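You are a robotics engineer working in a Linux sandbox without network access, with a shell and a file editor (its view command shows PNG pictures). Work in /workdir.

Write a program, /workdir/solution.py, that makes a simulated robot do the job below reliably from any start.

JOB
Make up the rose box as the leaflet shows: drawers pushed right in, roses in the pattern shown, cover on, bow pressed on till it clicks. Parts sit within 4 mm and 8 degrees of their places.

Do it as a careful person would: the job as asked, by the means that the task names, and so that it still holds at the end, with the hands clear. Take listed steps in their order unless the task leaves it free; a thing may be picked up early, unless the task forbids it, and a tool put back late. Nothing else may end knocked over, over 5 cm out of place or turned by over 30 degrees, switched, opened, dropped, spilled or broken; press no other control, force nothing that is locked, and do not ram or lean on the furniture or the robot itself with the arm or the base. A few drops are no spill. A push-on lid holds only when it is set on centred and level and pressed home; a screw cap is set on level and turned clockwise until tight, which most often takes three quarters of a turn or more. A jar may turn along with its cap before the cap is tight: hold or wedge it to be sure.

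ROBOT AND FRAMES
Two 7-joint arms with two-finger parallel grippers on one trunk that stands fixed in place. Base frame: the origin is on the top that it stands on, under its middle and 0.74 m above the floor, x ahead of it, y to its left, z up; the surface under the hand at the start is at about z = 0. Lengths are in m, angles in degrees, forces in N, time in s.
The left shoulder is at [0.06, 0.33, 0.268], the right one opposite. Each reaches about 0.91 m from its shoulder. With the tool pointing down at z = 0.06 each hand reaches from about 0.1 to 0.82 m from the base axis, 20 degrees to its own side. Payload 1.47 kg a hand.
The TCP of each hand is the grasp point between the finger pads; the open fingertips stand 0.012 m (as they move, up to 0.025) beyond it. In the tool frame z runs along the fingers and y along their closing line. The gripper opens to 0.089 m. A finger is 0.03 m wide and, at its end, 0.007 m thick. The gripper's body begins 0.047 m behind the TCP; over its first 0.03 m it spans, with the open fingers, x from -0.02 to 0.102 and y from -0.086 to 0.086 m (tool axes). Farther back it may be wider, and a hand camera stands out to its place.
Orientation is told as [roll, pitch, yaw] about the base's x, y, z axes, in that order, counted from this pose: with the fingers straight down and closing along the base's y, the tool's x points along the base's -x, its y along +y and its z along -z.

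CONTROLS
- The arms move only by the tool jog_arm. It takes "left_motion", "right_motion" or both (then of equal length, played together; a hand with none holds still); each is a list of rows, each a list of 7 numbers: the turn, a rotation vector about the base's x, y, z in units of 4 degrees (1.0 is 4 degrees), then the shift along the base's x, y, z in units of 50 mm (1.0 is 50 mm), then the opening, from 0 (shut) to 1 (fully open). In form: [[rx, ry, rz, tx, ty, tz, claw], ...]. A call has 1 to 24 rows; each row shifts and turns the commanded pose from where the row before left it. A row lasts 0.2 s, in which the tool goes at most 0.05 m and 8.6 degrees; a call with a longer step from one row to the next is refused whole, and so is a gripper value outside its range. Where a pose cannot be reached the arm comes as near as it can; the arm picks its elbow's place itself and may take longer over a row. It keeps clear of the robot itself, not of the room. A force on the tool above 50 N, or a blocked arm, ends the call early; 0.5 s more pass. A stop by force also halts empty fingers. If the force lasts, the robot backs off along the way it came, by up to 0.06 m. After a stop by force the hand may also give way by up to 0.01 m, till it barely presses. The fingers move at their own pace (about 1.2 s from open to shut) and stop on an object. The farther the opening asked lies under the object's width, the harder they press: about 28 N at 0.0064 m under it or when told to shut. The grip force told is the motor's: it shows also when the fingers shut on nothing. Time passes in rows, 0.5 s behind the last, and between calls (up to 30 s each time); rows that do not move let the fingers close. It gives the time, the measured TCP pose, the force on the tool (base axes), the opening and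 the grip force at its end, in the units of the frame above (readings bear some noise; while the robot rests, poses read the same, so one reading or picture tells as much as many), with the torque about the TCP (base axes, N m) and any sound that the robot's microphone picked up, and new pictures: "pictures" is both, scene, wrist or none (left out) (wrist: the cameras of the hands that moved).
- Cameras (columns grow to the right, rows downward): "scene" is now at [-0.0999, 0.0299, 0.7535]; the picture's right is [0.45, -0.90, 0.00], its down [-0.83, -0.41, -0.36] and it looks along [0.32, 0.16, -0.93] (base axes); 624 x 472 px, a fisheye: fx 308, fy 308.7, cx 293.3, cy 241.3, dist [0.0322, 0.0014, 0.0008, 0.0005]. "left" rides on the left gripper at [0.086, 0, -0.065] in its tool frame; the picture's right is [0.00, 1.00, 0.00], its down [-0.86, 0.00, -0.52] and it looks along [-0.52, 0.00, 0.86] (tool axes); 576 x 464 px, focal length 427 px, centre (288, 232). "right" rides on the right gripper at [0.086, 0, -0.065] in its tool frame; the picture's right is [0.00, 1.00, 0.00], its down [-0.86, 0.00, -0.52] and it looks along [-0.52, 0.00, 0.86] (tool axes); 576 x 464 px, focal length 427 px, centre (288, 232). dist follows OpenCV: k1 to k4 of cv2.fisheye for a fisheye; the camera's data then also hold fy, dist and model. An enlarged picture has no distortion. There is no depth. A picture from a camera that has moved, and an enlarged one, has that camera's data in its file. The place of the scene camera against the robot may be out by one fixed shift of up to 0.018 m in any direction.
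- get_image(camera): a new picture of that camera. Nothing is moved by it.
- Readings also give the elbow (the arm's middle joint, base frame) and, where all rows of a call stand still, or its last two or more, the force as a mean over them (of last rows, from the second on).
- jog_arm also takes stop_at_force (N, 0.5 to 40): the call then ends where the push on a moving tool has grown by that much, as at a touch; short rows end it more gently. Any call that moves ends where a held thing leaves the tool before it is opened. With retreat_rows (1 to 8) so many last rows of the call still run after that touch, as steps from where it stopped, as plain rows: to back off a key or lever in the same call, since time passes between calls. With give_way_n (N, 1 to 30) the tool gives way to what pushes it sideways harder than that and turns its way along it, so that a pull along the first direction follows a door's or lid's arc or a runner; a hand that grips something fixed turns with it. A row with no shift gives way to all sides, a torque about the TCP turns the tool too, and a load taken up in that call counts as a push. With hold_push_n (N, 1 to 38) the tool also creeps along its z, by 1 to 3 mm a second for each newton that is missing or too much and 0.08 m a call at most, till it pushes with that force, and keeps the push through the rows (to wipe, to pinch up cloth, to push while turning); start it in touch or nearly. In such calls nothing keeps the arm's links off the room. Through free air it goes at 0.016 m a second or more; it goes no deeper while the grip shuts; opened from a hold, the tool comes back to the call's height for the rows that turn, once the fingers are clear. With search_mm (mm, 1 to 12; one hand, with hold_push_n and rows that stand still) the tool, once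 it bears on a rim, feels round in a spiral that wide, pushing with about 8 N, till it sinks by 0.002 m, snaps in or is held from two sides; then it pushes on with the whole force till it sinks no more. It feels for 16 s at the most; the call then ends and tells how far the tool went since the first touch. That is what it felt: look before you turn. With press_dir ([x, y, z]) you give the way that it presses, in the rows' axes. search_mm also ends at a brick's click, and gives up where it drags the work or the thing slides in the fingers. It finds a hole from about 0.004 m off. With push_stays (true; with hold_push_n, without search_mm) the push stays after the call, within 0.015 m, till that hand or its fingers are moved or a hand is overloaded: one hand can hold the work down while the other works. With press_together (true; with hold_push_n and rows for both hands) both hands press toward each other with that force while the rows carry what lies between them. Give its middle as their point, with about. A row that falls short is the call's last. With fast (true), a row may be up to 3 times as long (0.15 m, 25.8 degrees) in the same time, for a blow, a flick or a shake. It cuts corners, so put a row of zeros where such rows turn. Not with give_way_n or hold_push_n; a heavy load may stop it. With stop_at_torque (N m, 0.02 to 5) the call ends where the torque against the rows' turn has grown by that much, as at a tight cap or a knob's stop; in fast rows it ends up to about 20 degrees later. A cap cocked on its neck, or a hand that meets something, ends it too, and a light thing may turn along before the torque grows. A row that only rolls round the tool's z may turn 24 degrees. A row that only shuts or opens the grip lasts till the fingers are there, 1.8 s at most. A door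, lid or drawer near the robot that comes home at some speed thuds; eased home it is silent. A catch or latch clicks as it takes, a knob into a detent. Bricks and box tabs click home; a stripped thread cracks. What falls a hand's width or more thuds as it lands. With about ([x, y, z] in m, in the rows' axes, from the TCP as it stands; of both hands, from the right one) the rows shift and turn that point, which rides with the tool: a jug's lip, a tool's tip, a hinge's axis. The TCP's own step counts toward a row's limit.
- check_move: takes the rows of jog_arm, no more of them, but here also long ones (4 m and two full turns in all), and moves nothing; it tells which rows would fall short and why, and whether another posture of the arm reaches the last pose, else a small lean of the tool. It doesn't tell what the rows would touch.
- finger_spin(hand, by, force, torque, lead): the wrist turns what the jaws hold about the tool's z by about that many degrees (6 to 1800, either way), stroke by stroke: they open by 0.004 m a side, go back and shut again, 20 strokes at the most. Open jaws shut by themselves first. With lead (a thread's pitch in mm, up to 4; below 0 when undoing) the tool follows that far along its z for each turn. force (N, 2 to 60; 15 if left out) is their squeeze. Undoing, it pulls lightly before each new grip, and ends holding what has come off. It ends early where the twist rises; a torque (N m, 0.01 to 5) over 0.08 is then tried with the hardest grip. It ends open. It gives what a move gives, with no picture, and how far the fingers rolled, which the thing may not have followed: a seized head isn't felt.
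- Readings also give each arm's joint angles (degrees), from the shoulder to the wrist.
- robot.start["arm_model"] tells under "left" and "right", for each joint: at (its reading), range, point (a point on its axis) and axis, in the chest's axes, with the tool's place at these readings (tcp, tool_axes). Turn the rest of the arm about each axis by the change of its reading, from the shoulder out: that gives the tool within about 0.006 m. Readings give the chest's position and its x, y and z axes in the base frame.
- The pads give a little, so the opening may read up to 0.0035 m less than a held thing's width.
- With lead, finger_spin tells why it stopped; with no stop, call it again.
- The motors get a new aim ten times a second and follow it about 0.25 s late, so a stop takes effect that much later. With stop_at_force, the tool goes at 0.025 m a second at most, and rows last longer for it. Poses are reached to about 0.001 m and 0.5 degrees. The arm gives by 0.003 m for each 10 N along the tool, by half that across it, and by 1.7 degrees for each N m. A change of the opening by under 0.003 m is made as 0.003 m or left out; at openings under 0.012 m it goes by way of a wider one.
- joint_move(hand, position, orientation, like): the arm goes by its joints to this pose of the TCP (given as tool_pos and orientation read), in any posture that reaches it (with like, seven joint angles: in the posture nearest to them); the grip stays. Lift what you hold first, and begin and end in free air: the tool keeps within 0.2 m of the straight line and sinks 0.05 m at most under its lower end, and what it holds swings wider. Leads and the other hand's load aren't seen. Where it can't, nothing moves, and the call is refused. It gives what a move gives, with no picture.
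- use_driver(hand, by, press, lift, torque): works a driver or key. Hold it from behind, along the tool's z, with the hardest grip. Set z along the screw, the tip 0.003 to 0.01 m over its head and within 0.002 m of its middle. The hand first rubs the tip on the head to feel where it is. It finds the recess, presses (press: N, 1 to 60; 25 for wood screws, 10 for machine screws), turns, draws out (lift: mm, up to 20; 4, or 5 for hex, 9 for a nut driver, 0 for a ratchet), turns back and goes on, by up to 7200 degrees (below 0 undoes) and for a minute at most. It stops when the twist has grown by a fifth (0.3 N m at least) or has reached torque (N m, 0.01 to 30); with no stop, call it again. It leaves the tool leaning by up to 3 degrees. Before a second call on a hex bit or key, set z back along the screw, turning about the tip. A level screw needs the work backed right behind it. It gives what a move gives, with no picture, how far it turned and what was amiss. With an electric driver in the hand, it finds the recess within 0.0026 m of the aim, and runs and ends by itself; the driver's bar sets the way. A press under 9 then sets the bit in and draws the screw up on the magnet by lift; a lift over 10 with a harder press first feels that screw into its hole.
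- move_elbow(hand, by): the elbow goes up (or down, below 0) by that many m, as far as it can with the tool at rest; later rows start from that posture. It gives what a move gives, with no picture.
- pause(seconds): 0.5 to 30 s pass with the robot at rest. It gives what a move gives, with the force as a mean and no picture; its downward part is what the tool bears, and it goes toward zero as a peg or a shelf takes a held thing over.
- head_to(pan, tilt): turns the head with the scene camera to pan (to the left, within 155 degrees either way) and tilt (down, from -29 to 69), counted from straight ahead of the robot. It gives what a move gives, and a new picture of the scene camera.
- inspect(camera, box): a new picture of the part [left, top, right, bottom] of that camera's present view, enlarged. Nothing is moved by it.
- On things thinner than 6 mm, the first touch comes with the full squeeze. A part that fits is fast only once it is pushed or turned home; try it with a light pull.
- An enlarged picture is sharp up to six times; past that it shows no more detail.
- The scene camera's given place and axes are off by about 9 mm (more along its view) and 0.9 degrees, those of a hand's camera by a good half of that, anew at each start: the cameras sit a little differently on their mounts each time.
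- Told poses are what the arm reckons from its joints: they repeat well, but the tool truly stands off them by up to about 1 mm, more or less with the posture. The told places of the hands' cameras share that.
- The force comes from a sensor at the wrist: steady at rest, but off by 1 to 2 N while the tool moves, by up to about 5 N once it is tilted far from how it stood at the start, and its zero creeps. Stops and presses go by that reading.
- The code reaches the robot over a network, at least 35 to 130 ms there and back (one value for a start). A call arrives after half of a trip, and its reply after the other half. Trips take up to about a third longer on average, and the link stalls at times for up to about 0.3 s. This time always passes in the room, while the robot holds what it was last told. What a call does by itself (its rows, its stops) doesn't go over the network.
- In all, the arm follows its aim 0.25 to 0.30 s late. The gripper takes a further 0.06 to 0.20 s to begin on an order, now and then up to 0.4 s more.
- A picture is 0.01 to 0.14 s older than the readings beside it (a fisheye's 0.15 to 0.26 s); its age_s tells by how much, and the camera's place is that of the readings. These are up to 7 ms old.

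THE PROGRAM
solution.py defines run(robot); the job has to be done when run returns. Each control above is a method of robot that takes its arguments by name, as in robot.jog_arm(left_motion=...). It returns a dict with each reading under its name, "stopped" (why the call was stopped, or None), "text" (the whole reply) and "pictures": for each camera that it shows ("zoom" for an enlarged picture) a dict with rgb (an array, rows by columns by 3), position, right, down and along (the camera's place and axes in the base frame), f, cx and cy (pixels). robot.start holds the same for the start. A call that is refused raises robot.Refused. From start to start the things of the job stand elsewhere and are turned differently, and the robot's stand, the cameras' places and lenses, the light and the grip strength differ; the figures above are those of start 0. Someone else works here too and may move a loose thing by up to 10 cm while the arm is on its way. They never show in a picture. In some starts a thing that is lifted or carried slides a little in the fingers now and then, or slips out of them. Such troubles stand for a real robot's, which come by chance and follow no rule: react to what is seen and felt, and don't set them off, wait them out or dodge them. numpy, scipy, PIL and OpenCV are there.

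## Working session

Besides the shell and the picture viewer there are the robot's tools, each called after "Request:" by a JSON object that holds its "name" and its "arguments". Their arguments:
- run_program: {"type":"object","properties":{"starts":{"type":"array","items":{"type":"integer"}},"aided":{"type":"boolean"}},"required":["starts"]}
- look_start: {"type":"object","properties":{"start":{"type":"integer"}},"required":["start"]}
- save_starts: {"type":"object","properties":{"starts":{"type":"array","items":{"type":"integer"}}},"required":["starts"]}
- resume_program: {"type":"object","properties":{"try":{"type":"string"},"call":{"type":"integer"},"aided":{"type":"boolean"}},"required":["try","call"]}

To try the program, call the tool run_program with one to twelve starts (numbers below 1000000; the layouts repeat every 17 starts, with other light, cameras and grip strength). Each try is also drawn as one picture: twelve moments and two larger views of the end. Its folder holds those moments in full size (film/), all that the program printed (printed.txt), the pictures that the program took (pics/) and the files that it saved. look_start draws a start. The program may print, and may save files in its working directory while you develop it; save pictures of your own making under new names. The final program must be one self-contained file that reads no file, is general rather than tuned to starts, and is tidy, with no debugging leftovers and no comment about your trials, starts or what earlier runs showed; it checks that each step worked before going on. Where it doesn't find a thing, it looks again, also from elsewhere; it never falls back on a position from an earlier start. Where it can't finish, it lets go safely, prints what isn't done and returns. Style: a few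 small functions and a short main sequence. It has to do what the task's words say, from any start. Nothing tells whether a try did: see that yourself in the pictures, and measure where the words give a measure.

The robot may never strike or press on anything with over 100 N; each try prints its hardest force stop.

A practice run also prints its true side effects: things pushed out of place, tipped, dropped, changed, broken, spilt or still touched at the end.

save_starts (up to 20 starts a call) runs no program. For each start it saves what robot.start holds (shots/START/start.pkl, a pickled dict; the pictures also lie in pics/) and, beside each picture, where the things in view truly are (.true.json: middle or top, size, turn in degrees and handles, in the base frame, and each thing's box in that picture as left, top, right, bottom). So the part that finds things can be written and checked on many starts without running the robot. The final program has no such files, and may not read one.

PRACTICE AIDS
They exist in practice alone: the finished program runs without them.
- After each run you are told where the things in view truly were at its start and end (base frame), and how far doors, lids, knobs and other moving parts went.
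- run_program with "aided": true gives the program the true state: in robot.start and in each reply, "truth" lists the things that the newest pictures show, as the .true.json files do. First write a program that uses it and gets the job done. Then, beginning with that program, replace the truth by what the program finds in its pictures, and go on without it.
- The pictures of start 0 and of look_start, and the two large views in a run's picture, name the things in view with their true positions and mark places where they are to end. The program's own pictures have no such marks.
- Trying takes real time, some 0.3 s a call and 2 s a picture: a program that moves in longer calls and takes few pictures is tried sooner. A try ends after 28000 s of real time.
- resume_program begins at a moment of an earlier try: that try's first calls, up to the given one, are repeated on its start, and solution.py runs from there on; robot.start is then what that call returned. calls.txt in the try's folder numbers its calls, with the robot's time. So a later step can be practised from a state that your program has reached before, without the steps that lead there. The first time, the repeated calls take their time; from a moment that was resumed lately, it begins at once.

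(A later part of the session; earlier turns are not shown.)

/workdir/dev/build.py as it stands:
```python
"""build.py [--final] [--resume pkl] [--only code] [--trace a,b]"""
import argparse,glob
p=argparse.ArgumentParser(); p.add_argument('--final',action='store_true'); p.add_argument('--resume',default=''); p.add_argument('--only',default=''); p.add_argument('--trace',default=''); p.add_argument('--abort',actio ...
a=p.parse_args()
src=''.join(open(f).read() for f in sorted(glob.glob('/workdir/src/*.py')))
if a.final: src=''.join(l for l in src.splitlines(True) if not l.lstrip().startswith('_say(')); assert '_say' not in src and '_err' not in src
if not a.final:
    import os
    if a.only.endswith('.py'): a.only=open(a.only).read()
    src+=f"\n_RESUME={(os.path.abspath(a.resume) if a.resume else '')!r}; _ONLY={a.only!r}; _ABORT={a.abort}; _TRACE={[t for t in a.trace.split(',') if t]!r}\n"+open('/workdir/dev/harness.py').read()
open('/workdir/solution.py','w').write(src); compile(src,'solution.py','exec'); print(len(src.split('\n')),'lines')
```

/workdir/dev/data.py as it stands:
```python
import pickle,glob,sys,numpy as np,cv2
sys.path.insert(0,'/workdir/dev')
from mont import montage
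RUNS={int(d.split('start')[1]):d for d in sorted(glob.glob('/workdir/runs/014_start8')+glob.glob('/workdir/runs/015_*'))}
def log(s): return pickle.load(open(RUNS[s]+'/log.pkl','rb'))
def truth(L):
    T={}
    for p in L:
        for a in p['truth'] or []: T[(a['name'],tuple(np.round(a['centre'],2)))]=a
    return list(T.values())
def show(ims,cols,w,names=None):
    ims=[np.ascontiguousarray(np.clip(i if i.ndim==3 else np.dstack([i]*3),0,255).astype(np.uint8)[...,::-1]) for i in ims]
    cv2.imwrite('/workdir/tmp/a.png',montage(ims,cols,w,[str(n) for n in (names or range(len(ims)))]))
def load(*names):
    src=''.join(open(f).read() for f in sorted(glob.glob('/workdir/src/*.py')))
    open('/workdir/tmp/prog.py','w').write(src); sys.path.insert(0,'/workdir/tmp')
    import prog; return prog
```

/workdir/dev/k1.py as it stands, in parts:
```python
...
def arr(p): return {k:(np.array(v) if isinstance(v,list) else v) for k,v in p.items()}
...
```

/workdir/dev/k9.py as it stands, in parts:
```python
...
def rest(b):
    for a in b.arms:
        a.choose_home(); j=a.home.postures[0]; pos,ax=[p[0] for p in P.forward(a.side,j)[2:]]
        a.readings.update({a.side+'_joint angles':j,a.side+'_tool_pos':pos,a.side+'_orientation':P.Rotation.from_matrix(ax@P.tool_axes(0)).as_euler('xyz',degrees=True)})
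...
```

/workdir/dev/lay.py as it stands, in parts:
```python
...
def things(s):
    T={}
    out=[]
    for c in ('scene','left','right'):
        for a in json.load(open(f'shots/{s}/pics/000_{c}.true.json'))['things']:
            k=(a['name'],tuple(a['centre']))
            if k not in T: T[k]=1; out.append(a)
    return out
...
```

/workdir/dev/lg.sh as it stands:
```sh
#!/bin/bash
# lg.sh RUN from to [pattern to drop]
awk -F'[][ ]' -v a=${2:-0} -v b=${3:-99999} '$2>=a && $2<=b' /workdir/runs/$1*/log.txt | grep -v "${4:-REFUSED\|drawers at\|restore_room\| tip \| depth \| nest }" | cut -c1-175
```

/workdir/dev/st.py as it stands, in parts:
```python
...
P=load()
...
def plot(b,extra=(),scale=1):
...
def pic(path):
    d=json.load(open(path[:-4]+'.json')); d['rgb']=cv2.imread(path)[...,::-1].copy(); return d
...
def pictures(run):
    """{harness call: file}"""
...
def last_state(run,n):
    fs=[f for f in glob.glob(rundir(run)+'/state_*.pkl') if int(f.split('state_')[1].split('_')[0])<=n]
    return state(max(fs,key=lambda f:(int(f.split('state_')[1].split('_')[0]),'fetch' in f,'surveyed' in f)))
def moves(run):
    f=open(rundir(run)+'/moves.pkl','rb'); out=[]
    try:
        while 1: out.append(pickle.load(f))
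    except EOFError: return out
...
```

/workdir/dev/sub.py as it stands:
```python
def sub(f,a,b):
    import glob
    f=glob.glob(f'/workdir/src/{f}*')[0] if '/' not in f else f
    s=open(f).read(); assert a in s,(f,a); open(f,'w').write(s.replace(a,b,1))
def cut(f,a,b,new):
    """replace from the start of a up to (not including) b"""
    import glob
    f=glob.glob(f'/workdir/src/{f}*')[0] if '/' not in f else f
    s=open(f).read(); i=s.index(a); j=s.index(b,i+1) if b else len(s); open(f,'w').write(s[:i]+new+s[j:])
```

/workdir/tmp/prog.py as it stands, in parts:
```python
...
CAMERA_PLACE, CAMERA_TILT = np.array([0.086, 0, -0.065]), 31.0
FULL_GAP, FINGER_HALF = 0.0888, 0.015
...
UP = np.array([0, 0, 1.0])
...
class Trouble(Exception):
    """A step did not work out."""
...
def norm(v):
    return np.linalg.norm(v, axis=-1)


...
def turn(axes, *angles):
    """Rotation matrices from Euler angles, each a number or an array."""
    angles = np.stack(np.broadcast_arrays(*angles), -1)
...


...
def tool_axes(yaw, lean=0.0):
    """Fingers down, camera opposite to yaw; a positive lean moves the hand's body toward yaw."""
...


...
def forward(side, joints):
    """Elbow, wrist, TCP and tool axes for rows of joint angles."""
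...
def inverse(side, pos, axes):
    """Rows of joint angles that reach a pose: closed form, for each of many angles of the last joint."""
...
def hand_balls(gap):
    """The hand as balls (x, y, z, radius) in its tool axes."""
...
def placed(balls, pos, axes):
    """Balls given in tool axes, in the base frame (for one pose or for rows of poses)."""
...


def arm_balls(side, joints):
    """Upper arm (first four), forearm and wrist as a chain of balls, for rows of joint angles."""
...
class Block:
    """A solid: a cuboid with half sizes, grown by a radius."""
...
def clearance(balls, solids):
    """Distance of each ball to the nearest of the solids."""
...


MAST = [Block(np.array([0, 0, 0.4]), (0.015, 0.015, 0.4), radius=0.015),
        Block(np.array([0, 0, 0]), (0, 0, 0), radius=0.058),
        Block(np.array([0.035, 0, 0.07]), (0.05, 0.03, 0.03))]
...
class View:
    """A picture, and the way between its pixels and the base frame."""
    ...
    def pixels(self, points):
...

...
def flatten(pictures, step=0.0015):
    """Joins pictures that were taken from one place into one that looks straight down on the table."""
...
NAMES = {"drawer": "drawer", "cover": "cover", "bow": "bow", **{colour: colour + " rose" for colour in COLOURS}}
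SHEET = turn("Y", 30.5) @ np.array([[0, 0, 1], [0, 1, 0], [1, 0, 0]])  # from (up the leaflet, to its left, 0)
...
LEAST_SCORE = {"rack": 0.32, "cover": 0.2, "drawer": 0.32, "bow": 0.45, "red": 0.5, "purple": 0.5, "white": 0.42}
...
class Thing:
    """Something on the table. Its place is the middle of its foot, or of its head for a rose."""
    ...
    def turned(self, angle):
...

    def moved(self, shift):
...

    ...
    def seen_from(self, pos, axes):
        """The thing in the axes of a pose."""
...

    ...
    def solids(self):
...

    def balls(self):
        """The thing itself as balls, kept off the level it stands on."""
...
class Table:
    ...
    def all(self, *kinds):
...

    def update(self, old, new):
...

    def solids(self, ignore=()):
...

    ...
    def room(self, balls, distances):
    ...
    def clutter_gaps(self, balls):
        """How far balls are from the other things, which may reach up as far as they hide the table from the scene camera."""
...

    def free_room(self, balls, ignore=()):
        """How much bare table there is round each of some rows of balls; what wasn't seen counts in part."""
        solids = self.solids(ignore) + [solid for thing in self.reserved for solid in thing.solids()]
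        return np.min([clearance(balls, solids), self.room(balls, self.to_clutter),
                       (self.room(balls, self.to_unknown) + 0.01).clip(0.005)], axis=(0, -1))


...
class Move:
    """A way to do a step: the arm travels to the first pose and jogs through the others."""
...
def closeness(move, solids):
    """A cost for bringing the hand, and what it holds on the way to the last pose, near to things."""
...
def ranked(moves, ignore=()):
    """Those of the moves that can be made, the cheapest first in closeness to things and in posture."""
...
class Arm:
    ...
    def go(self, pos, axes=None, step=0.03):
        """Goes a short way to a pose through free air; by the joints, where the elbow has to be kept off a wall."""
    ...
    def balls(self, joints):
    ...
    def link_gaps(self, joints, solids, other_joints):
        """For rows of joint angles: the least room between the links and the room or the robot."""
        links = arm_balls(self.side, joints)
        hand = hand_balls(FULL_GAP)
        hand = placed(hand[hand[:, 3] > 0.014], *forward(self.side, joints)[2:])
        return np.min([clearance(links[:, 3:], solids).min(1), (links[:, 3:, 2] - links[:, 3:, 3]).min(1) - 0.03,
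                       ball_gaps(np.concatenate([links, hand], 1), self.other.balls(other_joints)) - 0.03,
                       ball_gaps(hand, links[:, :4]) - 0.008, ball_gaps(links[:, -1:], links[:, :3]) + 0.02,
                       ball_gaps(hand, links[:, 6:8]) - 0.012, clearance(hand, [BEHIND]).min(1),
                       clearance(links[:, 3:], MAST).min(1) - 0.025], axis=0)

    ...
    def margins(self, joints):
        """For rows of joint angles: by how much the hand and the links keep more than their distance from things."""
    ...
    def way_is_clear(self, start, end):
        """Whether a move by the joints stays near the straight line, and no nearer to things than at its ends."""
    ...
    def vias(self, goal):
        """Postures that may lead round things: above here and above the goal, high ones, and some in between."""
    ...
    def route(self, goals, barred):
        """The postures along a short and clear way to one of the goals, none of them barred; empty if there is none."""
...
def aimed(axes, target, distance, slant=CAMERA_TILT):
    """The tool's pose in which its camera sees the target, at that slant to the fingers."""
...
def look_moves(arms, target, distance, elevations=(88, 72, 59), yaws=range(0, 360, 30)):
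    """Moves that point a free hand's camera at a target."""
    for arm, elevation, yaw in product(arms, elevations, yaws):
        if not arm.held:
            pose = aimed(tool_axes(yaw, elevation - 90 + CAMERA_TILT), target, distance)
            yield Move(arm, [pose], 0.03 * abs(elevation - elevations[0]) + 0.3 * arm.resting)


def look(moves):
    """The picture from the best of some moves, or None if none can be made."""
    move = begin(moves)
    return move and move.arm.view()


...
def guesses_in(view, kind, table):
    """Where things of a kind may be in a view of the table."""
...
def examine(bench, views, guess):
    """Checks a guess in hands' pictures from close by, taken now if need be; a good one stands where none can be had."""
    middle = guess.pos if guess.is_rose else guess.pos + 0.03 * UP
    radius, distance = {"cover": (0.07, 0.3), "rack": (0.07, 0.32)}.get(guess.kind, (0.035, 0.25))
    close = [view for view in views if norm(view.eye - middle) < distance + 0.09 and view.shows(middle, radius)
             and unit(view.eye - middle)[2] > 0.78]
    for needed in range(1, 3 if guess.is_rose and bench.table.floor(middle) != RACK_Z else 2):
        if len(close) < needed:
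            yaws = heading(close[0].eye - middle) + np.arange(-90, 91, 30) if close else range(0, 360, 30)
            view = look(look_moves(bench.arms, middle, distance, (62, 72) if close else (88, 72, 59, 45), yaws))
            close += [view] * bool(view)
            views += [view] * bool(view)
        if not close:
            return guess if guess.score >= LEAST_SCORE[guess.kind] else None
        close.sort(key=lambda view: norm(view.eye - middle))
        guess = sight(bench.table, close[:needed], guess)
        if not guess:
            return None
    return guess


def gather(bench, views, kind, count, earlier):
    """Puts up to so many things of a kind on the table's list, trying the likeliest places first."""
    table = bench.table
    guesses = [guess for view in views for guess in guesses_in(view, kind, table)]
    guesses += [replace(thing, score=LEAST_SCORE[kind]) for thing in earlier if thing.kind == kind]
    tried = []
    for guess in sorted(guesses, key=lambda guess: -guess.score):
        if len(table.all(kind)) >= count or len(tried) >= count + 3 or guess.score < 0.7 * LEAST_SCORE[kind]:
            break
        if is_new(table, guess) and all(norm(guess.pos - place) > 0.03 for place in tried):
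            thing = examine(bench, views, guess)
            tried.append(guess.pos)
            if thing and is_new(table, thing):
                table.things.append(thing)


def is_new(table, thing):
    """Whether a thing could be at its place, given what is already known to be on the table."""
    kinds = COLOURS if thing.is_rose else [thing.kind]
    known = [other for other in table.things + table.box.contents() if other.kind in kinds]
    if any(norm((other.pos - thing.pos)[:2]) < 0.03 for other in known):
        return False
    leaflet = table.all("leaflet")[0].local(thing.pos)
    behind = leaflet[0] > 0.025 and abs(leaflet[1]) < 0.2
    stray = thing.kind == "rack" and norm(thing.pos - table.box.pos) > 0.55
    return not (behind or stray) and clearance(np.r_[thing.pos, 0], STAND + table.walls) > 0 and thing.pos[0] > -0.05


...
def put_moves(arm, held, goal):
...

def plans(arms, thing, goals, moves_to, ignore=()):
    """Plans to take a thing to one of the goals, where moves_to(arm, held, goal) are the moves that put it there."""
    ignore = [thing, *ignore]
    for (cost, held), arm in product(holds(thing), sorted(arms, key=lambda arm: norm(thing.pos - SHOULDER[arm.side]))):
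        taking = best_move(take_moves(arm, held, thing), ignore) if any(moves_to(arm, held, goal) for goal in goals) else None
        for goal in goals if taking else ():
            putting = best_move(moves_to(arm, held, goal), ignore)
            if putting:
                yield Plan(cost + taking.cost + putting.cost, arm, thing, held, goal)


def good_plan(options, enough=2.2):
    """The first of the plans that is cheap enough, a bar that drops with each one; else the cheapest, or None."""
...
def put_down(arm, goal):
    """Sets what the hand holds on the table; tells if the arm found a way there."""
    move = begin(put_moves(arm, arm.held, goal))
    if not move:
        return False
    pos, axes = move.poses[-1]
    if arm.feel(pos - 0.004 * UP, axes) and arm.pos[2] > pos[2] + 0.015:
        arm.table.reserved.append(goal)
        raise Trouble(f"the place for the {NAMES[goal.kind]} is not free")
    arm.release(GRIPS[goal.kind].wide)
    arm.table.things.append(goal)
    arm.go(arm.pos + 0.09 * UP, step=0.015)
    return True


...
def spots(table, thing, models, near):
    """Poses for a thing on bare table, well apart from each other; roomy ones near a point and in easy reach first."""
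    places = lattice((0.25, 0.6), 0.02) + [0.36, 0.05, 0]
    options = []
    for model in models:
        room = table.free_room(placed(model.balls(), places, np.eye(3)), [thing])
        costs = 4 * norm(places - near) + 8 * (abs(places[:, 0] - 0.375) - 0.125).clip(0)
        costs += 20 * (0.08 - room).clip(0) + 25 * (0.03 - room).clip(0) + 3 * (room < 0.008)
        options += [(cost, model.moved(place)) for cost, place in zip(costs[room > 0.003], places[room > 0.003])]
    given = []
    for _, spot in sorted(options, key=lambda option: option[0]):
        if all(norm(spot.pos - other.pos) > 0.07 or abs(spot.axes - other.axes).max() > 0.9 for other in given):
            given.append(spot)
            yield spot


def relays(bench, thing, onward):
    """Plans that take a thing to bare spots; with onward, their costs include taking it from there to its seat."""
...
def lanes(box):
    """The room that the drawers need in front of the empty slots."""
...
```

View /workdir/runs/038_start25/film.png

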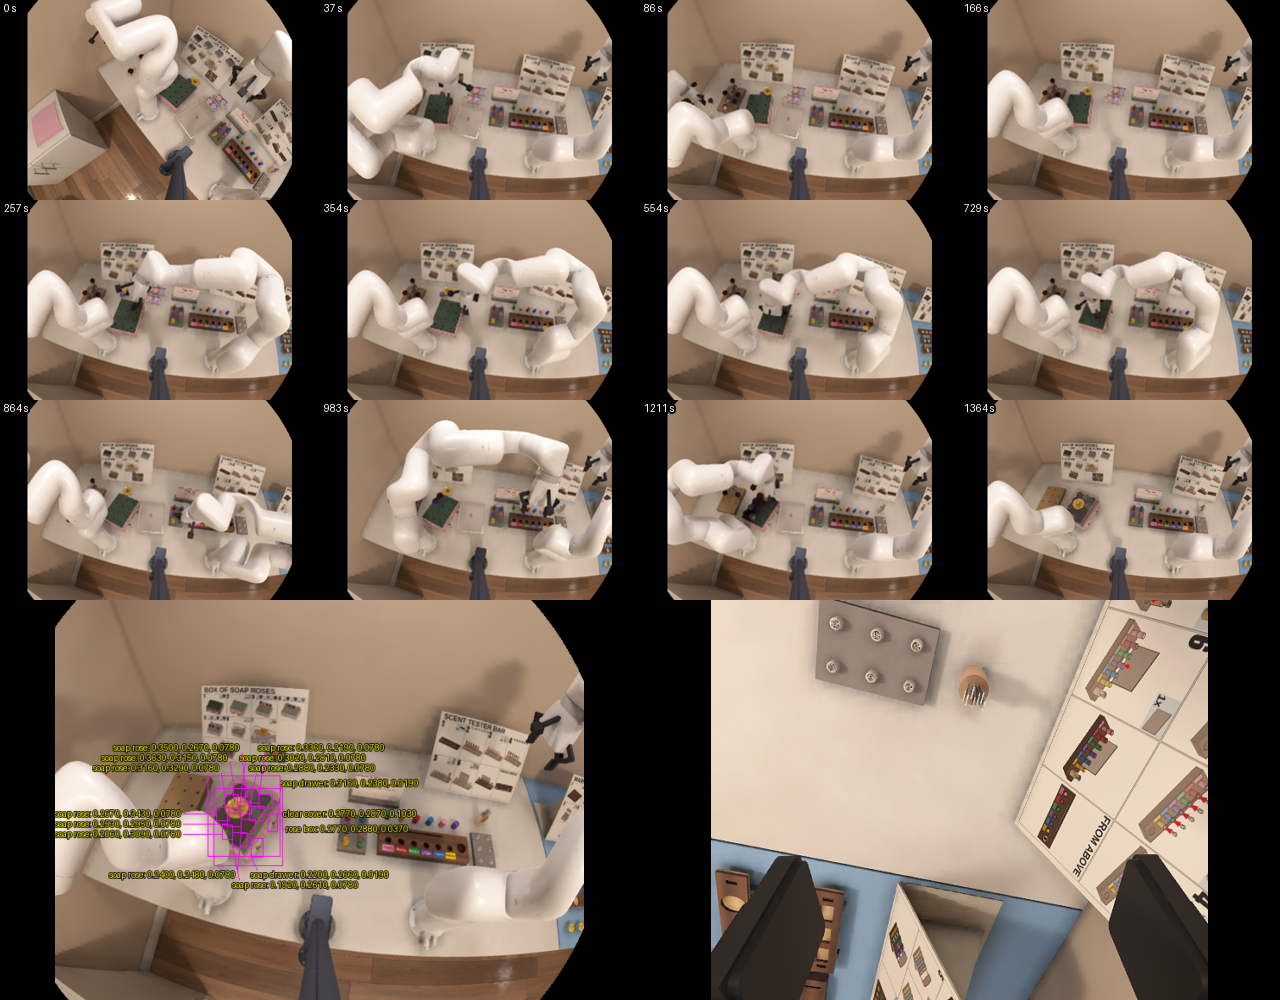

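```bash
cd /workdir/dev; cat > k25.py <<'EOF'
from k1 import *
run='038_start25'
b=last_state(run,54); t=b.table
ms=moves(run); m=[m for m in ms if m['n']==68][0]; b.arms[0].readings.update(m['r']); arm=b.arms[1]
cov=t.all('cover')[0]
m0=[m for m in ms if m['n']==62][0]
y0=m0['r']['left_orientation'][2]; y1=m['r']['left_orientation'][2]
g=P.Thing('cover',np.array([0.17,-0.03,0])).turned(cov.yaw+y1-y0); print('goal yaw',g.yaw, 'free room',t.free_room(g.balls(),[cov]))
im1=plot(b,[g])
ps=pictures(run); ks=[k for k in ps if 'zoom' in ps[k]][:3]
v=P.View(b.camera,P.flatten([arr(pic(ps[k])) for k in ks]))
px=v.pixels(t.grid.reshape(-1,3)).reshape(*t.grid.shape[:2],2).astype(np.float32)
rgb=cv2.remap(v.picture['rgb'],px[...,0],px[...,1],cv2.INTER_LINEAR)[3:168][::-1,::-1]
im=np.hstack([rgb,im1]); cv2.imwrite('/workdir/tmp/a.png',cv2.resize(im,None,fx=2,fy=2,interpolation=cv2.INTER_NEAREST)[...,::-1])
b=last_state(run,431); m=[m for m in ms if m['n']==431][0]; b.arms[0].readings.update(m['r']); arm=b.arms[0]
print('clutter gap',b.table.clutter_gaps(P.placed(P.hand_balls(P.FULL_GAP),arm.pos,arm.axes)).min(), P.closeness(P.Move(arm,[(arm.pos,arm.axes)]),b.table.solids()))
EOF
python3 k25.py
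```

```text
goal yaw -89.9 free room 0.0038718295504364605
clutter gap -0.012406532124444196 5.23305363962651
```

View /workdir/tmp/a.png

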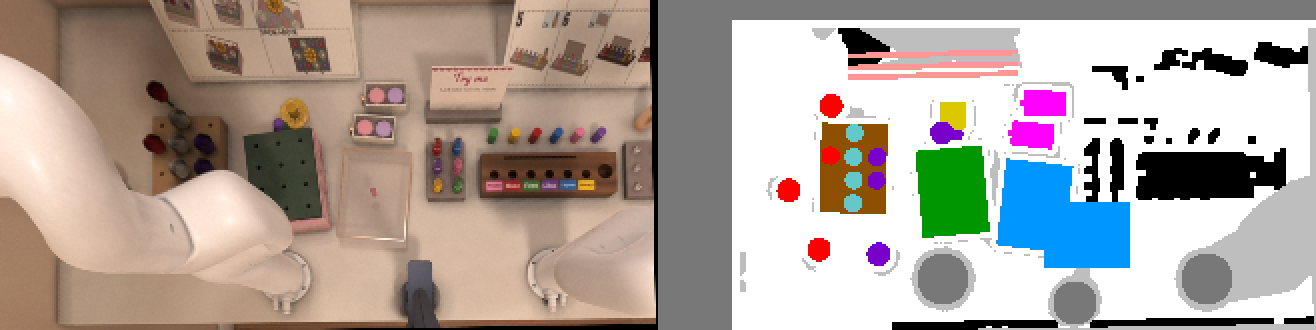

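```bash
cd /workdir/dev; cat > k26.py <<'EOF'
from k1 import *
np.set_printoptions(suppress=True,linewidth=160)
run='038_start25'
b=last_state(run,54); t=b.table; ms=moves(run); arm=b.arms[1]
cov=t.all('cover')[0]; t.reserved=[t.box]+P.lanes(t.box)
plan=P.good_plan(P.relays(b,cov,False),4); print(plan.goal.pos,plan.goal.yaw,plan.cost)
m=[m for m in ms if m['n']==61][0]; b.arms[0].readings.update(m['r']); print(arm.pos)
m=[m for m in ms if m['n']==63][0]; b.arms[0].readings.update(m['r'])
arm.held=cov.moved([0,0,0.11]).seen_from(arm.pos,arm.axes); t.things.remove(cov)
for mv in list(P.ranked(P.put_moves(arm,arm.held,plan.goal)))[:4]:
    way=arm.route(mv.postures,[]); print(round(mv.cost,2),mv.postures[0].round(),arm.margins(mv.postures[:1]).T.round(3),[w.round() for w in way])
print(arm.joints,arm.margins(arm.joints[None]).T.round(3))
EOF
python3 k26.py; grep -c REFUSED ../runs/038_start25/log.txt; awk -F'[][ ]' '$2>=60 && $2<=68' ../runs/038_start25/log.txt | cut -c1-250; grep -h "set aside cover" ../runs/03[5-8]*_start{7,8,24,25}/log.txt | cut -c1-140
```

```text
[ 0.13 -0.15  0.  ] 0.0 2.0796324539512185
[0.2438 0.0998 0.0814]
1.36 [ 39.   7.  44. 117.  -6.  58.  86.] [[ 0.021  0.008 -0.029 -0.006  0.263  0.034]] []
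1.63 [ 27.   9.  56. 117.  -8.  58. -92.] [[ 0.021  0.009 -0.029 -0.003  0.256  0.034]] []
[ 30.2 -35.5  19.7 152.9  12.8  61.5  33.7] [[ 0.032  0.023 -0.029  0.035  0.085  0.271]]
12
[68 151s] TROUBLE the place for the cover is not free | put_down:1531 < <genexpr>:1589 < unload:1589 < set_aside:1580
[55 102s] set aside cover(0.225,0.108,0.000 y-9 s0.49)<0.2,0.2 -0.2> left [0.17 0.07 0.  ] 2.1 180
[52 85s] set aside cover(0.225,0.108,0.000 y-10 s0.47)<-0.2,-0.3 -0.6> left [0.17 0.07 0.  ] 2.1 180
[57 101s] set aside cover(0.243,0.102,0.000 y-5 s0.53)<0.6,0.2 0.0> left [ 0.15 -0.15  0.  ] 2.5 180
[71 122s] set aside cover(0.225,0.108,0.000 y-10 s0.49)<0.3,-0.5 -0.8> left [0.17 0.07 0.  ] 2.0 180
[54 91s] set aside cover(0.243,0.100,0.000 y-7 s0.49)<1.4,-2.5 -1.6> left [ 0.13 -0.15  0.  ] 2.1 180
```

```bash
cd /workdir/dev && cat > ed.py <<'EOF'
from sub import *
sub('20','clearance(links[:, 3:], MAST).min(1) - 0.025','clearance(links[:, 3:], MAST).min(1) - 0.018')
sub('17','''    def free_room(self, balls, ignore=()):
        """How much bare table there is round each of some rows of balls; what wasn't seen counts in part."""''','''    def free_room(self, balls, ignore=(), berth=0.0):
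        """How much bare table there is round each of some rows of balls; what wasn't seen counts in part.

        The other things are taken to be wider by a berth, as their pale parts don't show against the table.
        """''')
sub('17','np.min([clearance(balls, solids), self.room(balls, self.to_clutter),','np.min([clearance(balls, solids), self.room(balls, self.to_clutter) - berth,')
sub('40','table.free_room(placed(model.balls(), places, np.eye(3)), [thing])','table.free_room(placed(model.balls(), places, np.eye(3)), [thing], 0.015)')
sub('40','''"""Sets what the hand holds on the table; tells if the arm found a way there."""''','''"""Sets what the hand holds on the table; tells if the arm found a way there, and the place free."""''')
sub('40','''        arm.table.reserved.append(goal)
        raise Trouble(f"the place for the {NAMES[goal.kind]} is not free")
''','''        arm.table.reserved.append(goal)
        arm.go(*move.poses[0])
        return False
''')
cut('20','''    """Moves that point a free hand's camera at a target."""''','''def look(moves)''','''    """Moves that point a free hand's camera at a target, clear of the other things and of the row of leaflets."""
    table = arms[0].table
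    row = Block(table.all("leaflet")[0].pos + SHEET @ [0.148, 0, 0], (0.152, 2, 0.003), SHEET)
    for elevation, yaw in product(elevations, yaws):
        pose = aimed(tool_axes(yaw, elevation - 90 + CAMERA_TILT), target, distance)
        hand = placed(hand_balls(FULL_GAP), *pose)
        if clearance(hand, [row]).min() > 0.025 and table.clutter_gaps(hand).min() > 0:
            yield from (Move(arm, [pose], 0.03 * abs(elevation - elevations[0]) + 0.3 * arm.resting)
                        for arm in arms if not arm.held)


''')
sub('30','''    """Checks a guess in hands' pictures from close by, taken now if need be; a good one stands where none can be had."""''','''    """Checks a guess in hands' pictures from close by, taken now if need be; gives it back if none can be had."""''')
sub('30','''            return guess if guess.score >= LEAST_SCORE[guess.kind] else None
''','''            return guess
''')
cut('30','''    guesses = [guess for view in views for guess in guesses_in(view, kind, table)]''','''def is_new(''','''    guesses = [guess for view in views for guess in guesses_in(view, kind, table)]
    earlier = [replace(thing, score=LEAST_SCORE[kind]) for thing in earlier if thing.kind == kind]
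    trusted = earlier or [guess for guess in guesses if guess.score >= LEAST_SCORE[kind]]  # without a close look
    tried = []
    for guess in sorted(guesses + earlier, key=lambda guess: -guess.score):
        if len(table.all(kind)) >= count or len(tried) >= count + 3 or guess.score < 0.7 * LEAST_SCORE[kind]:
            break
        if is_new(table, guess) and all(norm(guess.pos - place) > 0.03 for place in tried):
            thing = examine(bench, views, guess)
            if thing is not guess or guess in trusted:
                tried.append(guess.pos)
                table.things += [thing] * bool(thing and is_new(table, thing))


''')
EOF
python3 ed.py && python3 build.py --abort && python3 k26.py; grep -n "look_moves(" ../src/*.py | cut -c1-150; bash lg.sh 038_start20 330 640 | grep -v "planted\|== fetch" | cut -c1-180 | head -50
```

```text
2273 lines
[ 0.15 -0.15  0.  ] 89.99999999999999 2.5747282846015245
[0.2438 0.0998 0.0814]
2.88 [   5.   44.   91.  113.  -46.   74. -158.] [[-0.     0.014 -0.029  0.031  0.226  0.019]] []
[ 30.2 -35.5  19.7 152.9  12.8  61.5  33.7] [[ 0.032  0.023 -0.029  0.035  0.085  0.271]]
../src/20_arm.py:353:def look_moves(arms, target, distance, elevations=(88, 72, 59), yaws=range(0, 360, 30)):
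../src/30_survey.py:40:    return look_moves(arms, box.place([0, -0.03 * side, 0.05]), 0.27, (52, 45), yaws)
../src/30_survey.py:54:                view = look(look_moves([arm], box.place([0, 0, FOAM_Z]), 0.25, (59, 50) if side else (88, 72), yaws))
../src/30_survey.py:88:        box, holes = track_box(table, look(look_moves(bench.arms, rough.place([0, 0, FOAM_Z]), 0.28)))
../src/30_survey.py:117:        view = look(move for distance in (0.38, 0.3) for move in look_moves(bench.arms, spot, distance, (80, 65)))
../src/30_survey.py:159:            view = look(look_moves(bench.arms, middle, distance, (62, 72) if close else (88, 72, 59, 45), yaws))
../src/50_fitting.py:30:    return track_box(table, look(look_moves(arms, table.box.place([0, 0, FOAM_Z]), 0.25, yaws=yaws)))[0]
[330 506s] hover red(0.306,0.210,0.053 y0 s0.93)<0.4,-0.8 t0> [ 0.     -0.0003  0.    ] 0.86
[343 526s] plan purple(0.248,0.095,0.053 y0 s0.87)<-0.1,-0.3 t0> left 8 1.1 180
[348 532s] hover purple(0.249,0.094,0.053 y0 s0.93)<1.1,-1.5 t0> [ 0.0005 -0.0002  0.    ] 0.81
[361 553s] plan purple(0.424,0.094,0.053 y0 s0.94)<1.0,-0.9 t0> left 11 0.8 180
[366 557s] hover purple(0.424,0.095,0.053 y0 s0.94)<1.2,-0.1 t0> [-0.0001  0.0003  0.    ] 0.85
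[379 576s] plan white(0.423,0.152,0.053 y0 s0.87)<0.8,-1.6 t0> left 10 1.1 180
[384 582s] hover white(0.424,0.153,0.053 y0 s0.89)<1.6,-0.6 t0> [0.0003 0.0005 0.    ] 0.77
[397 599s] set aside red(0.567,0.206,0.019 y102 t180 s0.82)<-0.1,-0.5 t180> left [0.53 0.29 0.02] 11.7 50
[403 638s] hover red(0.567,0.209,0.019 y-154 t180 s0.93)<0.3,3.4 t180> [-0.001   0.0011  0.    ] 0.11
[403 638s] TROUBLE a red rose is not where it was | hover:1495 < take:1500 < set_aside:1579 < <genexpr>:2062
[430 680s] surveyed walls [0.71, 0.48, 2.0] missing {} real 691s
[430 680s] set aside red(0.567,0.206,0.019 y-128 t180 s0.83)<-0.1,-0.4 t180> left [0.53 0.29 0.02] 11.0 40
[435 718s] hover red(0.567,0.206,0.019 y154 t180 s0.85)<-0.1,0.3 t180> [ 0.0003 -0.0016  0.    ] 0.75
[445 738s] set aside red(0.310,0.330,0.020 y-0 t100 s0.00)<2.6,0.0 t100> left [0.39 0.33 0.02] 8.0 80
[450 772s] hover red(0.306,0.330,0.019 y180 t80 s0.92)<-0.1,-0.6 t80> [-0.0006  0.0001  0.    ] 0.86
[456 782s]    text: heard: thud
[456 782s]    text: stopped (left hand): the held thing left the tool; the commanded pose is now the measured one
[456 782s] TROUBLE the left hand has lost hold of the red rose | call:844 < swing:1010 < <genexpr>:1061 < travel:1061
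[483 822s] surveyed walls [0.71, 0.48, 2.0] missing {} real 872s
[483 822s] set aside red(0.390,0.286,0.019 y128 t180 s0.83)<1.2,0.2 t180> left [0.51 0.31 0.02] 9.8 50
[488 858s] hover red(0.390,0.285,0.019 y-102 t180 s0.91)<0.9,-1.4 t180> [-0.0003  0.001   0.    ] 0.76
[492 865s]    text: stopped in row 5 (left hand): the held thing left the tool; the commanded pose is now the measured one
[492 865s] TROUBLE the left hand has lost hold of the red rose | call:844 < jog:861 < go:875 < take:1518
[514 898s] surveyed walls [0.71, 0.48, 2.0] missing {} real 1016s
[514 898s] set aside red(0.389,0.285,0.019 y-102 t180 s0.85)<-0.6,-0.5 t180> left [0.51 0.31 0.02] 10.8 50
[519 936s] hover red(0.391,0.285,0.019 y128 t180 s0.89)<0.8,-1.2 t180> [-0.0003  0.0009  0.    ] 0.75
[529 956s] plan red(0.510,0.310,0.020 y45 t100 s0.00)<1.3,1.3 t100> left 9 5.3 140
[535 963s] hover red(0.512,0.311,0.019 y-132 t80 s0.82)<-0.2,-0.8 t80> [-0.0002  0.0003  0.    ] 0.82
[541 974s]    text: heard: thud
[541 974s]    text: stopped (left hand): the held thing left the tool; the commanded pose is now the measured one
[541 974s] TROUBLE the left hand has lost hold of the red rose | call:844 < swing:1010 < <genexpr>:1061 < travel:1061
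[569 1016s] surveyed walls [0.71, 0.48, 2.0] missing {} real 1202s
[569 1016s] set aside red(0.483,0.311,0.019 y-154 t180 s0.83)<-1.0,-0.4 t180> left [0.53 0.29 0.02] 10.2 50
[574 1054s] hover red(0.484,0.309,0.019 y180 t180 s0.90)<-0.3,-1.9 t180> [0.0003 0.0009 0.    ] 0.75
[584 1074s] plan red(0.530,0.290,0.020 y45 t100 s0.00)<0.3,1.3 t98> left 9 5.3 140
[590 1082s] hover red(0.533,0.289,0.019 y-136 t80 s0.87)<0.2,-0.6 t80> [0.0001 0.0008 0.    ] 0.84
[604 1104s] plan cover(0.338,-0.307,0.000 y-1 s0.51)<0.1,-0.8 -0.4> right 14 1.4 180
[611 1113s] hover cover(0.338,-0.306,0.000 y-2 s0.40)<0.3,-0.2 -0.8> [ 0.0009 -0.0003  0.    ] 0.84
[618 1124s] check_box 0.0051 0.62
[618 1124s] cover in hand cover(0.315,-0.057,0.210 y88 s0.14)<1.1,-0.2 1.1> cover(0.315,-0.057,0.210 y87 s0.40)<0.6,0.4 0.1> true [-1.5 -0.5 44.6] t0 dyaw -0.1
[627 1137s] cover top 0.1204
[628 1138s] plan bow(0.464,0.010,0.000 y0 s0.81) left 15 1.0 180
[634 1147s] hover bow(0.462,0.010,0.000 y0 s0.90) [0. 0. 0.] 0.88
```

```bash
cd /workdir/dev; cat >> k26.py <<'EOF'
for goal in (plan.goal,P.Thing('cover',np.array([0.13,-0.15,0]))):
  for mv in list(P.ranked(P.put_moves(arm,arm.held,goal)))[:2]:
    g=mv.postures[0]; V=arm.vias(g); print('goal',g.round(),len(mv.postures),'vias',len(V),'reach goal',sum(arm.way_is_clear(v,g) for v in V),'from start',sum(arm.way_is_clear(arm.joints,v) for v in V))
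    pos,ax=[p[0] for p in P.forward('left',g)[2:]]; ab=P.inverse('left',pos+0.1*P.UP,ax); ab=ab[P.norm(ab-g).argmin()]
    print('  above',ab.round(),arm.margins(ab[None]).T.round(3),'way',arm.margins(np.linspace(ab,g,17)).min(1).round(3),'goal',arm.margins(g[None]).T.round(3), 'mast',P.clearance(P.arm_balls('left',[g,ab])[:,3:],P.MAST).min(1).round(3))
EOF
python3 k26.py | tail -8; python3 - <<'EOF'
import sys; sys.path.insert(0,'/workdir/dev')
from st import *
for run,ns in (('038_start20',(453,454,455,491,538,539,540)),):
    for m in moves(run):
        if 450<=m['n']<=456 or 489<=m['n']<=492 or 536<=m['n']<=541 or 591<=m['n']<=595: print(m['n'],m['name'][:3],np.round(m['r']['left_tool_pos'],3),np.round(m['r']['left_orientation']),m['r']['left_finger_gap'],m['r']['left_grasp_force'])
EOF
```

```text
2.88 [   5.   44.   91.  113.  -46.   74. -158.] [[-0.     0.014 -0.029  0.031  0.226  0.019]] []
[ 30.2 -35.5  19.7 152.9  12.8  61.5  33.7] [[ 0.032  0.023 -0.029  0.035  0.085  0.271]]
goal [   5.   44.   91.  113.  -46.   74. -158.] 3 vias 24 reach goal 0 from start 9
  above [   4.   39.   99.  102.  -39.   86. -162.] [[-0.     0.014  0.071  0.002  0.205 -0.038]] way [-0.003  0.011 -0.029  0.002  0.205 -0.038] goal [[-0.     0.014 -0.029  0.031  0.226  0.019]] mast [0.086 0.081]
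goal [ 56.   6.  27. 117.  -3.  58.  84.] 6 vias 27 reach goal 0 from start 12
  above [ 67.   1.  15. 105.  -0.  74.  82.] [[ 0.021  0.009  0.071 -0.012  0.273 -0.015]] way [ 0.02   0.006 -0.029 -0.012  0.273 -0.015] goal [[ 0.021  0.008 -0.029 -0.005  0.278  0.034]] mast [0.023 0.016]
goal [ 54.   6.  28. 117.  -3.  58. -96.] 5 vias 27 reach goal 0 from start 8
  above [ 62.   1.  20. 105.  -0.  74. -98.] [[ 0.021  0.009  0.071 -0.012  0.268 -0.015]] way [ 0.02   0.007 -0.029 -0.012  0.268 -0.015] goal [[ 0.021  0.009 -0.029 -0.005  0.277  0.034]] mast [0.023 0.016]
451 jog [0.306 0.33  0.078] [  0.   0. 180.] 0.05 0.1
452 jog [0.306 0.33  0.039] [  0.   0. 180.] 0.05 0.1
453 jog [0.306 0.33  0.04 ] [  0.   0. 180.] 0.0308 9.6
454 jog [0.307 0.33  0.095] [  0.   0. 180.] 0.0308 9.4
455 jog [0.306 0.33  0.134] [  0.   0. 180.] 0.0308 9.7
456 joi [0.39  0.331 0.136] [ -0.   0. -90.] 0.0267 0.1
489 jog [0.393 0.269 0.072] [ -0.  50. -82.] 0.05 0.1
490 jog [0.392 0.27  0.031] [ -0.  50. -82.] 0.05 0.0
491 jog [0.392 0.27  0.032] [ -0.  50. -82.] 0.0312 10.5
492 jog [0.392 0.27  0.087] [  0.  50. -82.] 0.0265 0.0
536 jog [0.506 0.295 0.069] [  -0.   60. -108.] 0.05 0.0
537 jog [0.507 0.295 0.028] [  -0.   60. -108.] 0.05 0.1
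538 jog [0.507 0.295 0.028] [  -0.   60. -108.] 0.0328 15.1
539 jog [0.507 0.295 0.084] [  -0.   60. -108.] 0.0328 14.8
540 jog [0.507 0.295 0.123] [  -0.   60. -108.] 0.0328 14.5
541 joi [0.518 0.33  0.193] [ -23.   41. -142.] 0.0267 0.0
591 jog [0.526 0.274 0.069] [   0.   60. -112.] 0.05 0.0
592 jog [0.527 0.273 0.03 ] [   0.   60. -112.] 0.05 0.1
593 jog [0.526 0.273 0.03 ] [   0.   60. -112.] 0.0332 15.7
594 jog [0.526 0.273 0.084] [   0.   60. -112.] 0.0332 14.9
595 jog [0.526 0.273 0.124] [   0.   60. -112.] 0.0328 15.2
```

```bash
cd /workdir/dev; cat > k27.py <<'EOF'
from st import *
rows=[]
for d in sorted(glob.glob('/workdir/runs/03[1-9]*')+glob.glob('/workdir/runs/04*')):
    run=d.split('/')[-1]; log=open(d+'/log.txt').read()
    if not glob.glob(d+'/moves.pkl'): continue
    ms=moves(run); lost=[int(x) for x in re.findall(r'\[(\d+) \d+s\] TROUBLE the \w+ hand has lost hold',log)]
    for m in re.finditer(r'\[(\d+) \d+s\] hover (red|white|purple)\((\S+) y\S+ (?:t(\d+) )?s',log):
        n=int(m.group(1)); tilt=int(m.group(4) or 0)
        for k in ms:
            s=k['side']
            if n<k['n']<=n+6 and k['r'][s+'_grasp_force']>3 and k['r'][s+'_finger_gap']<0.045:
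                lean=P.lean(P.turn('xyz',*k['r'][s+'_orientation'])@P.tool_axes(0))
                rows.append((run,k['n'],tilt,round(lean),k['r'][s+'_finger_gap'],k['r'][s+'_grasp_force'],any(0<x-k['n']<=7 for x in lost))); break
print(len(rows))
for name,f in (('standing',lambda r:r[2]<10),('lying lean<25',lambda r:45<r[2]<145 and r[3]<25),('lying lean>25',lambda r:45<r[2]<145 and r[3]>=25),('upside',lambda r:r[2]>=145)):
    R=[r for r in rows if f(r)]; print(name,len(R),'slips',sum(r[6] for r in R),'gap',np.percentile([r[4] for r in R],[0,10,50,90]).round(4),'F',np.percentile([r[5] for r in R],[0,10,50,90]).round(1))
    for r in R:
        if r[6]: print('    ',r)
EOF
python3 k27.py
```

```text
461
standing 407 slips 0 gap [0.0299 0.0304 0.0311 0.0316] F [ 8.8 10.3 12.1 14.2]
lying lean<25 5 slips 1 gap [0.0307 0.0307 0.0309 0.0314] F [ 9.6 10.1 12.  14.4]
     ('038_start20', 453, 80, 0, 0.0308, 9.6, True)
lying lean>25 33 slips 1 gap [0.0299 0.0307 0.0315 0.0327] F [11.3 11.7 13.7 15.6]
     ('038_start20', 538, 80, 60, 0.0328, 15.1, True)
upside 16 slips 1 gap [0.0304 0.0306 0.0312 0.0313] F [ 8.7  9.4 12.1 13.9]
     ('038_start20', 491, 180, 50, 0.0312, 10.5, True)
```

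```bash
cd /workdir/dev && cat > ed.py <<'EOF'
from sub import *
sub('40','''def plans(arms, thing, goals, moves_to, ignore=()):''','''def can_carry(taking, putting):
    """Whether the arm has a way from the end of one move to the start of the next, with the other arm at its rest."""
    arm, other, (pos, axes) = copy(taking.arm), copy(taking.arm.other), taking.poses[-1]
    lifted = inverse(arm.side, pos + taking.lift * UP, axes)
    arm.other, arm.held = other, putting.held
    arm.readings = other.readings = {**arm.readings, other.side + "_joint angles": other.home.postures[0],
                                     arm.side + "_joint angles": lifted[norm(lifted - taking.postures[0]).argmin()]}
    return bool(arm.route(putting.postures, []))


def plans(arms, thing, goals, moves_to, ignore=()):''')
sub('40','''            if putting:
                yield''','''            bulky = thing.kind == "cover" and moves_to is put_moves
            if putting and (not bulky or can_carry(taking, putting)):
                yield''')
EOF
python3 ed.py && python3 build.py --abort && T=500 timeout 560 python3 -u k9.py 038_start25 038_start24 038_start17 035_start8 2>&1 | cut -c1-170
```

```text
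2284 lines
035_start8
   room 5.0 [0. 0. 0.] ['cover(0.24,0.10 t0 y-5)'] left 1
   set aside cover(0.24,0.10 t0 y-5) right [ 0.15 -0.51  0.  ] 3.5 166
   plan drawer(0.50,0.07 t0 y-180) left 12 4.1 180
   plan purple(0.42,0.33 t80 y84) left 2 5.0 160
   plan red(0.49,0.61 t0 y0) left 0 6.4 165
   plan white(0.36,0.55 t0 y0) left 4 6.3 165
   plan purple(0.36,0.50 t0 y0) left 8 4.1 165
   plan cover(0.15,-0.51 t0 y90) right 14 5.0 166
   DONE
   110 s
038_start17
   room 7.1 [0.045 0.03  0.   ] ['cover(0.30,-0.30 t0 y0)', 'drawer(0.43,-0.14 t0 y-175)'] right 18
   set aside cover(0.30,-0.30 t0 y0) left [0.57 0.35 0.  ] 2.0 180
   drag [-0.025  0.     0.   ]
   TROUBLE a drawer had to be worked free
   room 4.6 [0.06 0.06 0.  ] ['drawer(0.43,-0.14 t0 y-175)'] right 19
   set aside drawer(0.43,-0.14 t0 y-175) left [ 0.47 -0.13  0.  ] 1.6 180
   drag [0.06 0.06 0.  ]
   drag [-0.035 -0.06   0.   ]
   plan red(0.23,0.37 t80 y-104) left 0 4.7 150
   DONE
   34 s
038_start24
   room 4.4 [0. 0. 0.] ['cover(0.23,0.11 t0 y-10)'] left 1
   set aside cover(0.23,0.11 t0 y-10) right [0.11 0.15 0.  ] 2.6 180
   plan drawer(0.43,0.08 t0 y-174) left 12 5.3 168
   plan red(0.42,0.69 t0 y0) left 0 4.7 165
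   plan white(0.36,0.55 t0 y0) left 4 5.0 165
   plan purple(0.42,0.49 t0 y0) left 8 3.5 165
   DONE
   23 s
038_start25
   room 5.2 [0. 0. 0.] ['cover(0.24,0.10 t0 y-7)'] left 1
   set aside cover(0.24,0.10 t0 y-7) right [ 0.15 -0.15  0.  ] 3.7 166
   plan drawer(0.50,0.07 t0 y179) left 12 4.3 180
   plan purple(0.43,0.33 t80 y84) left 2 4.9 160
   plan red(0.49,0.61 t0 y0) left 0 6.2 165
   plan white(0.37,0.55 t0 y0) left 4 6.4 165
   plan purple(0.36,0.49 t0 y0) left 8 4.2 165
   DONE
   120 s
```

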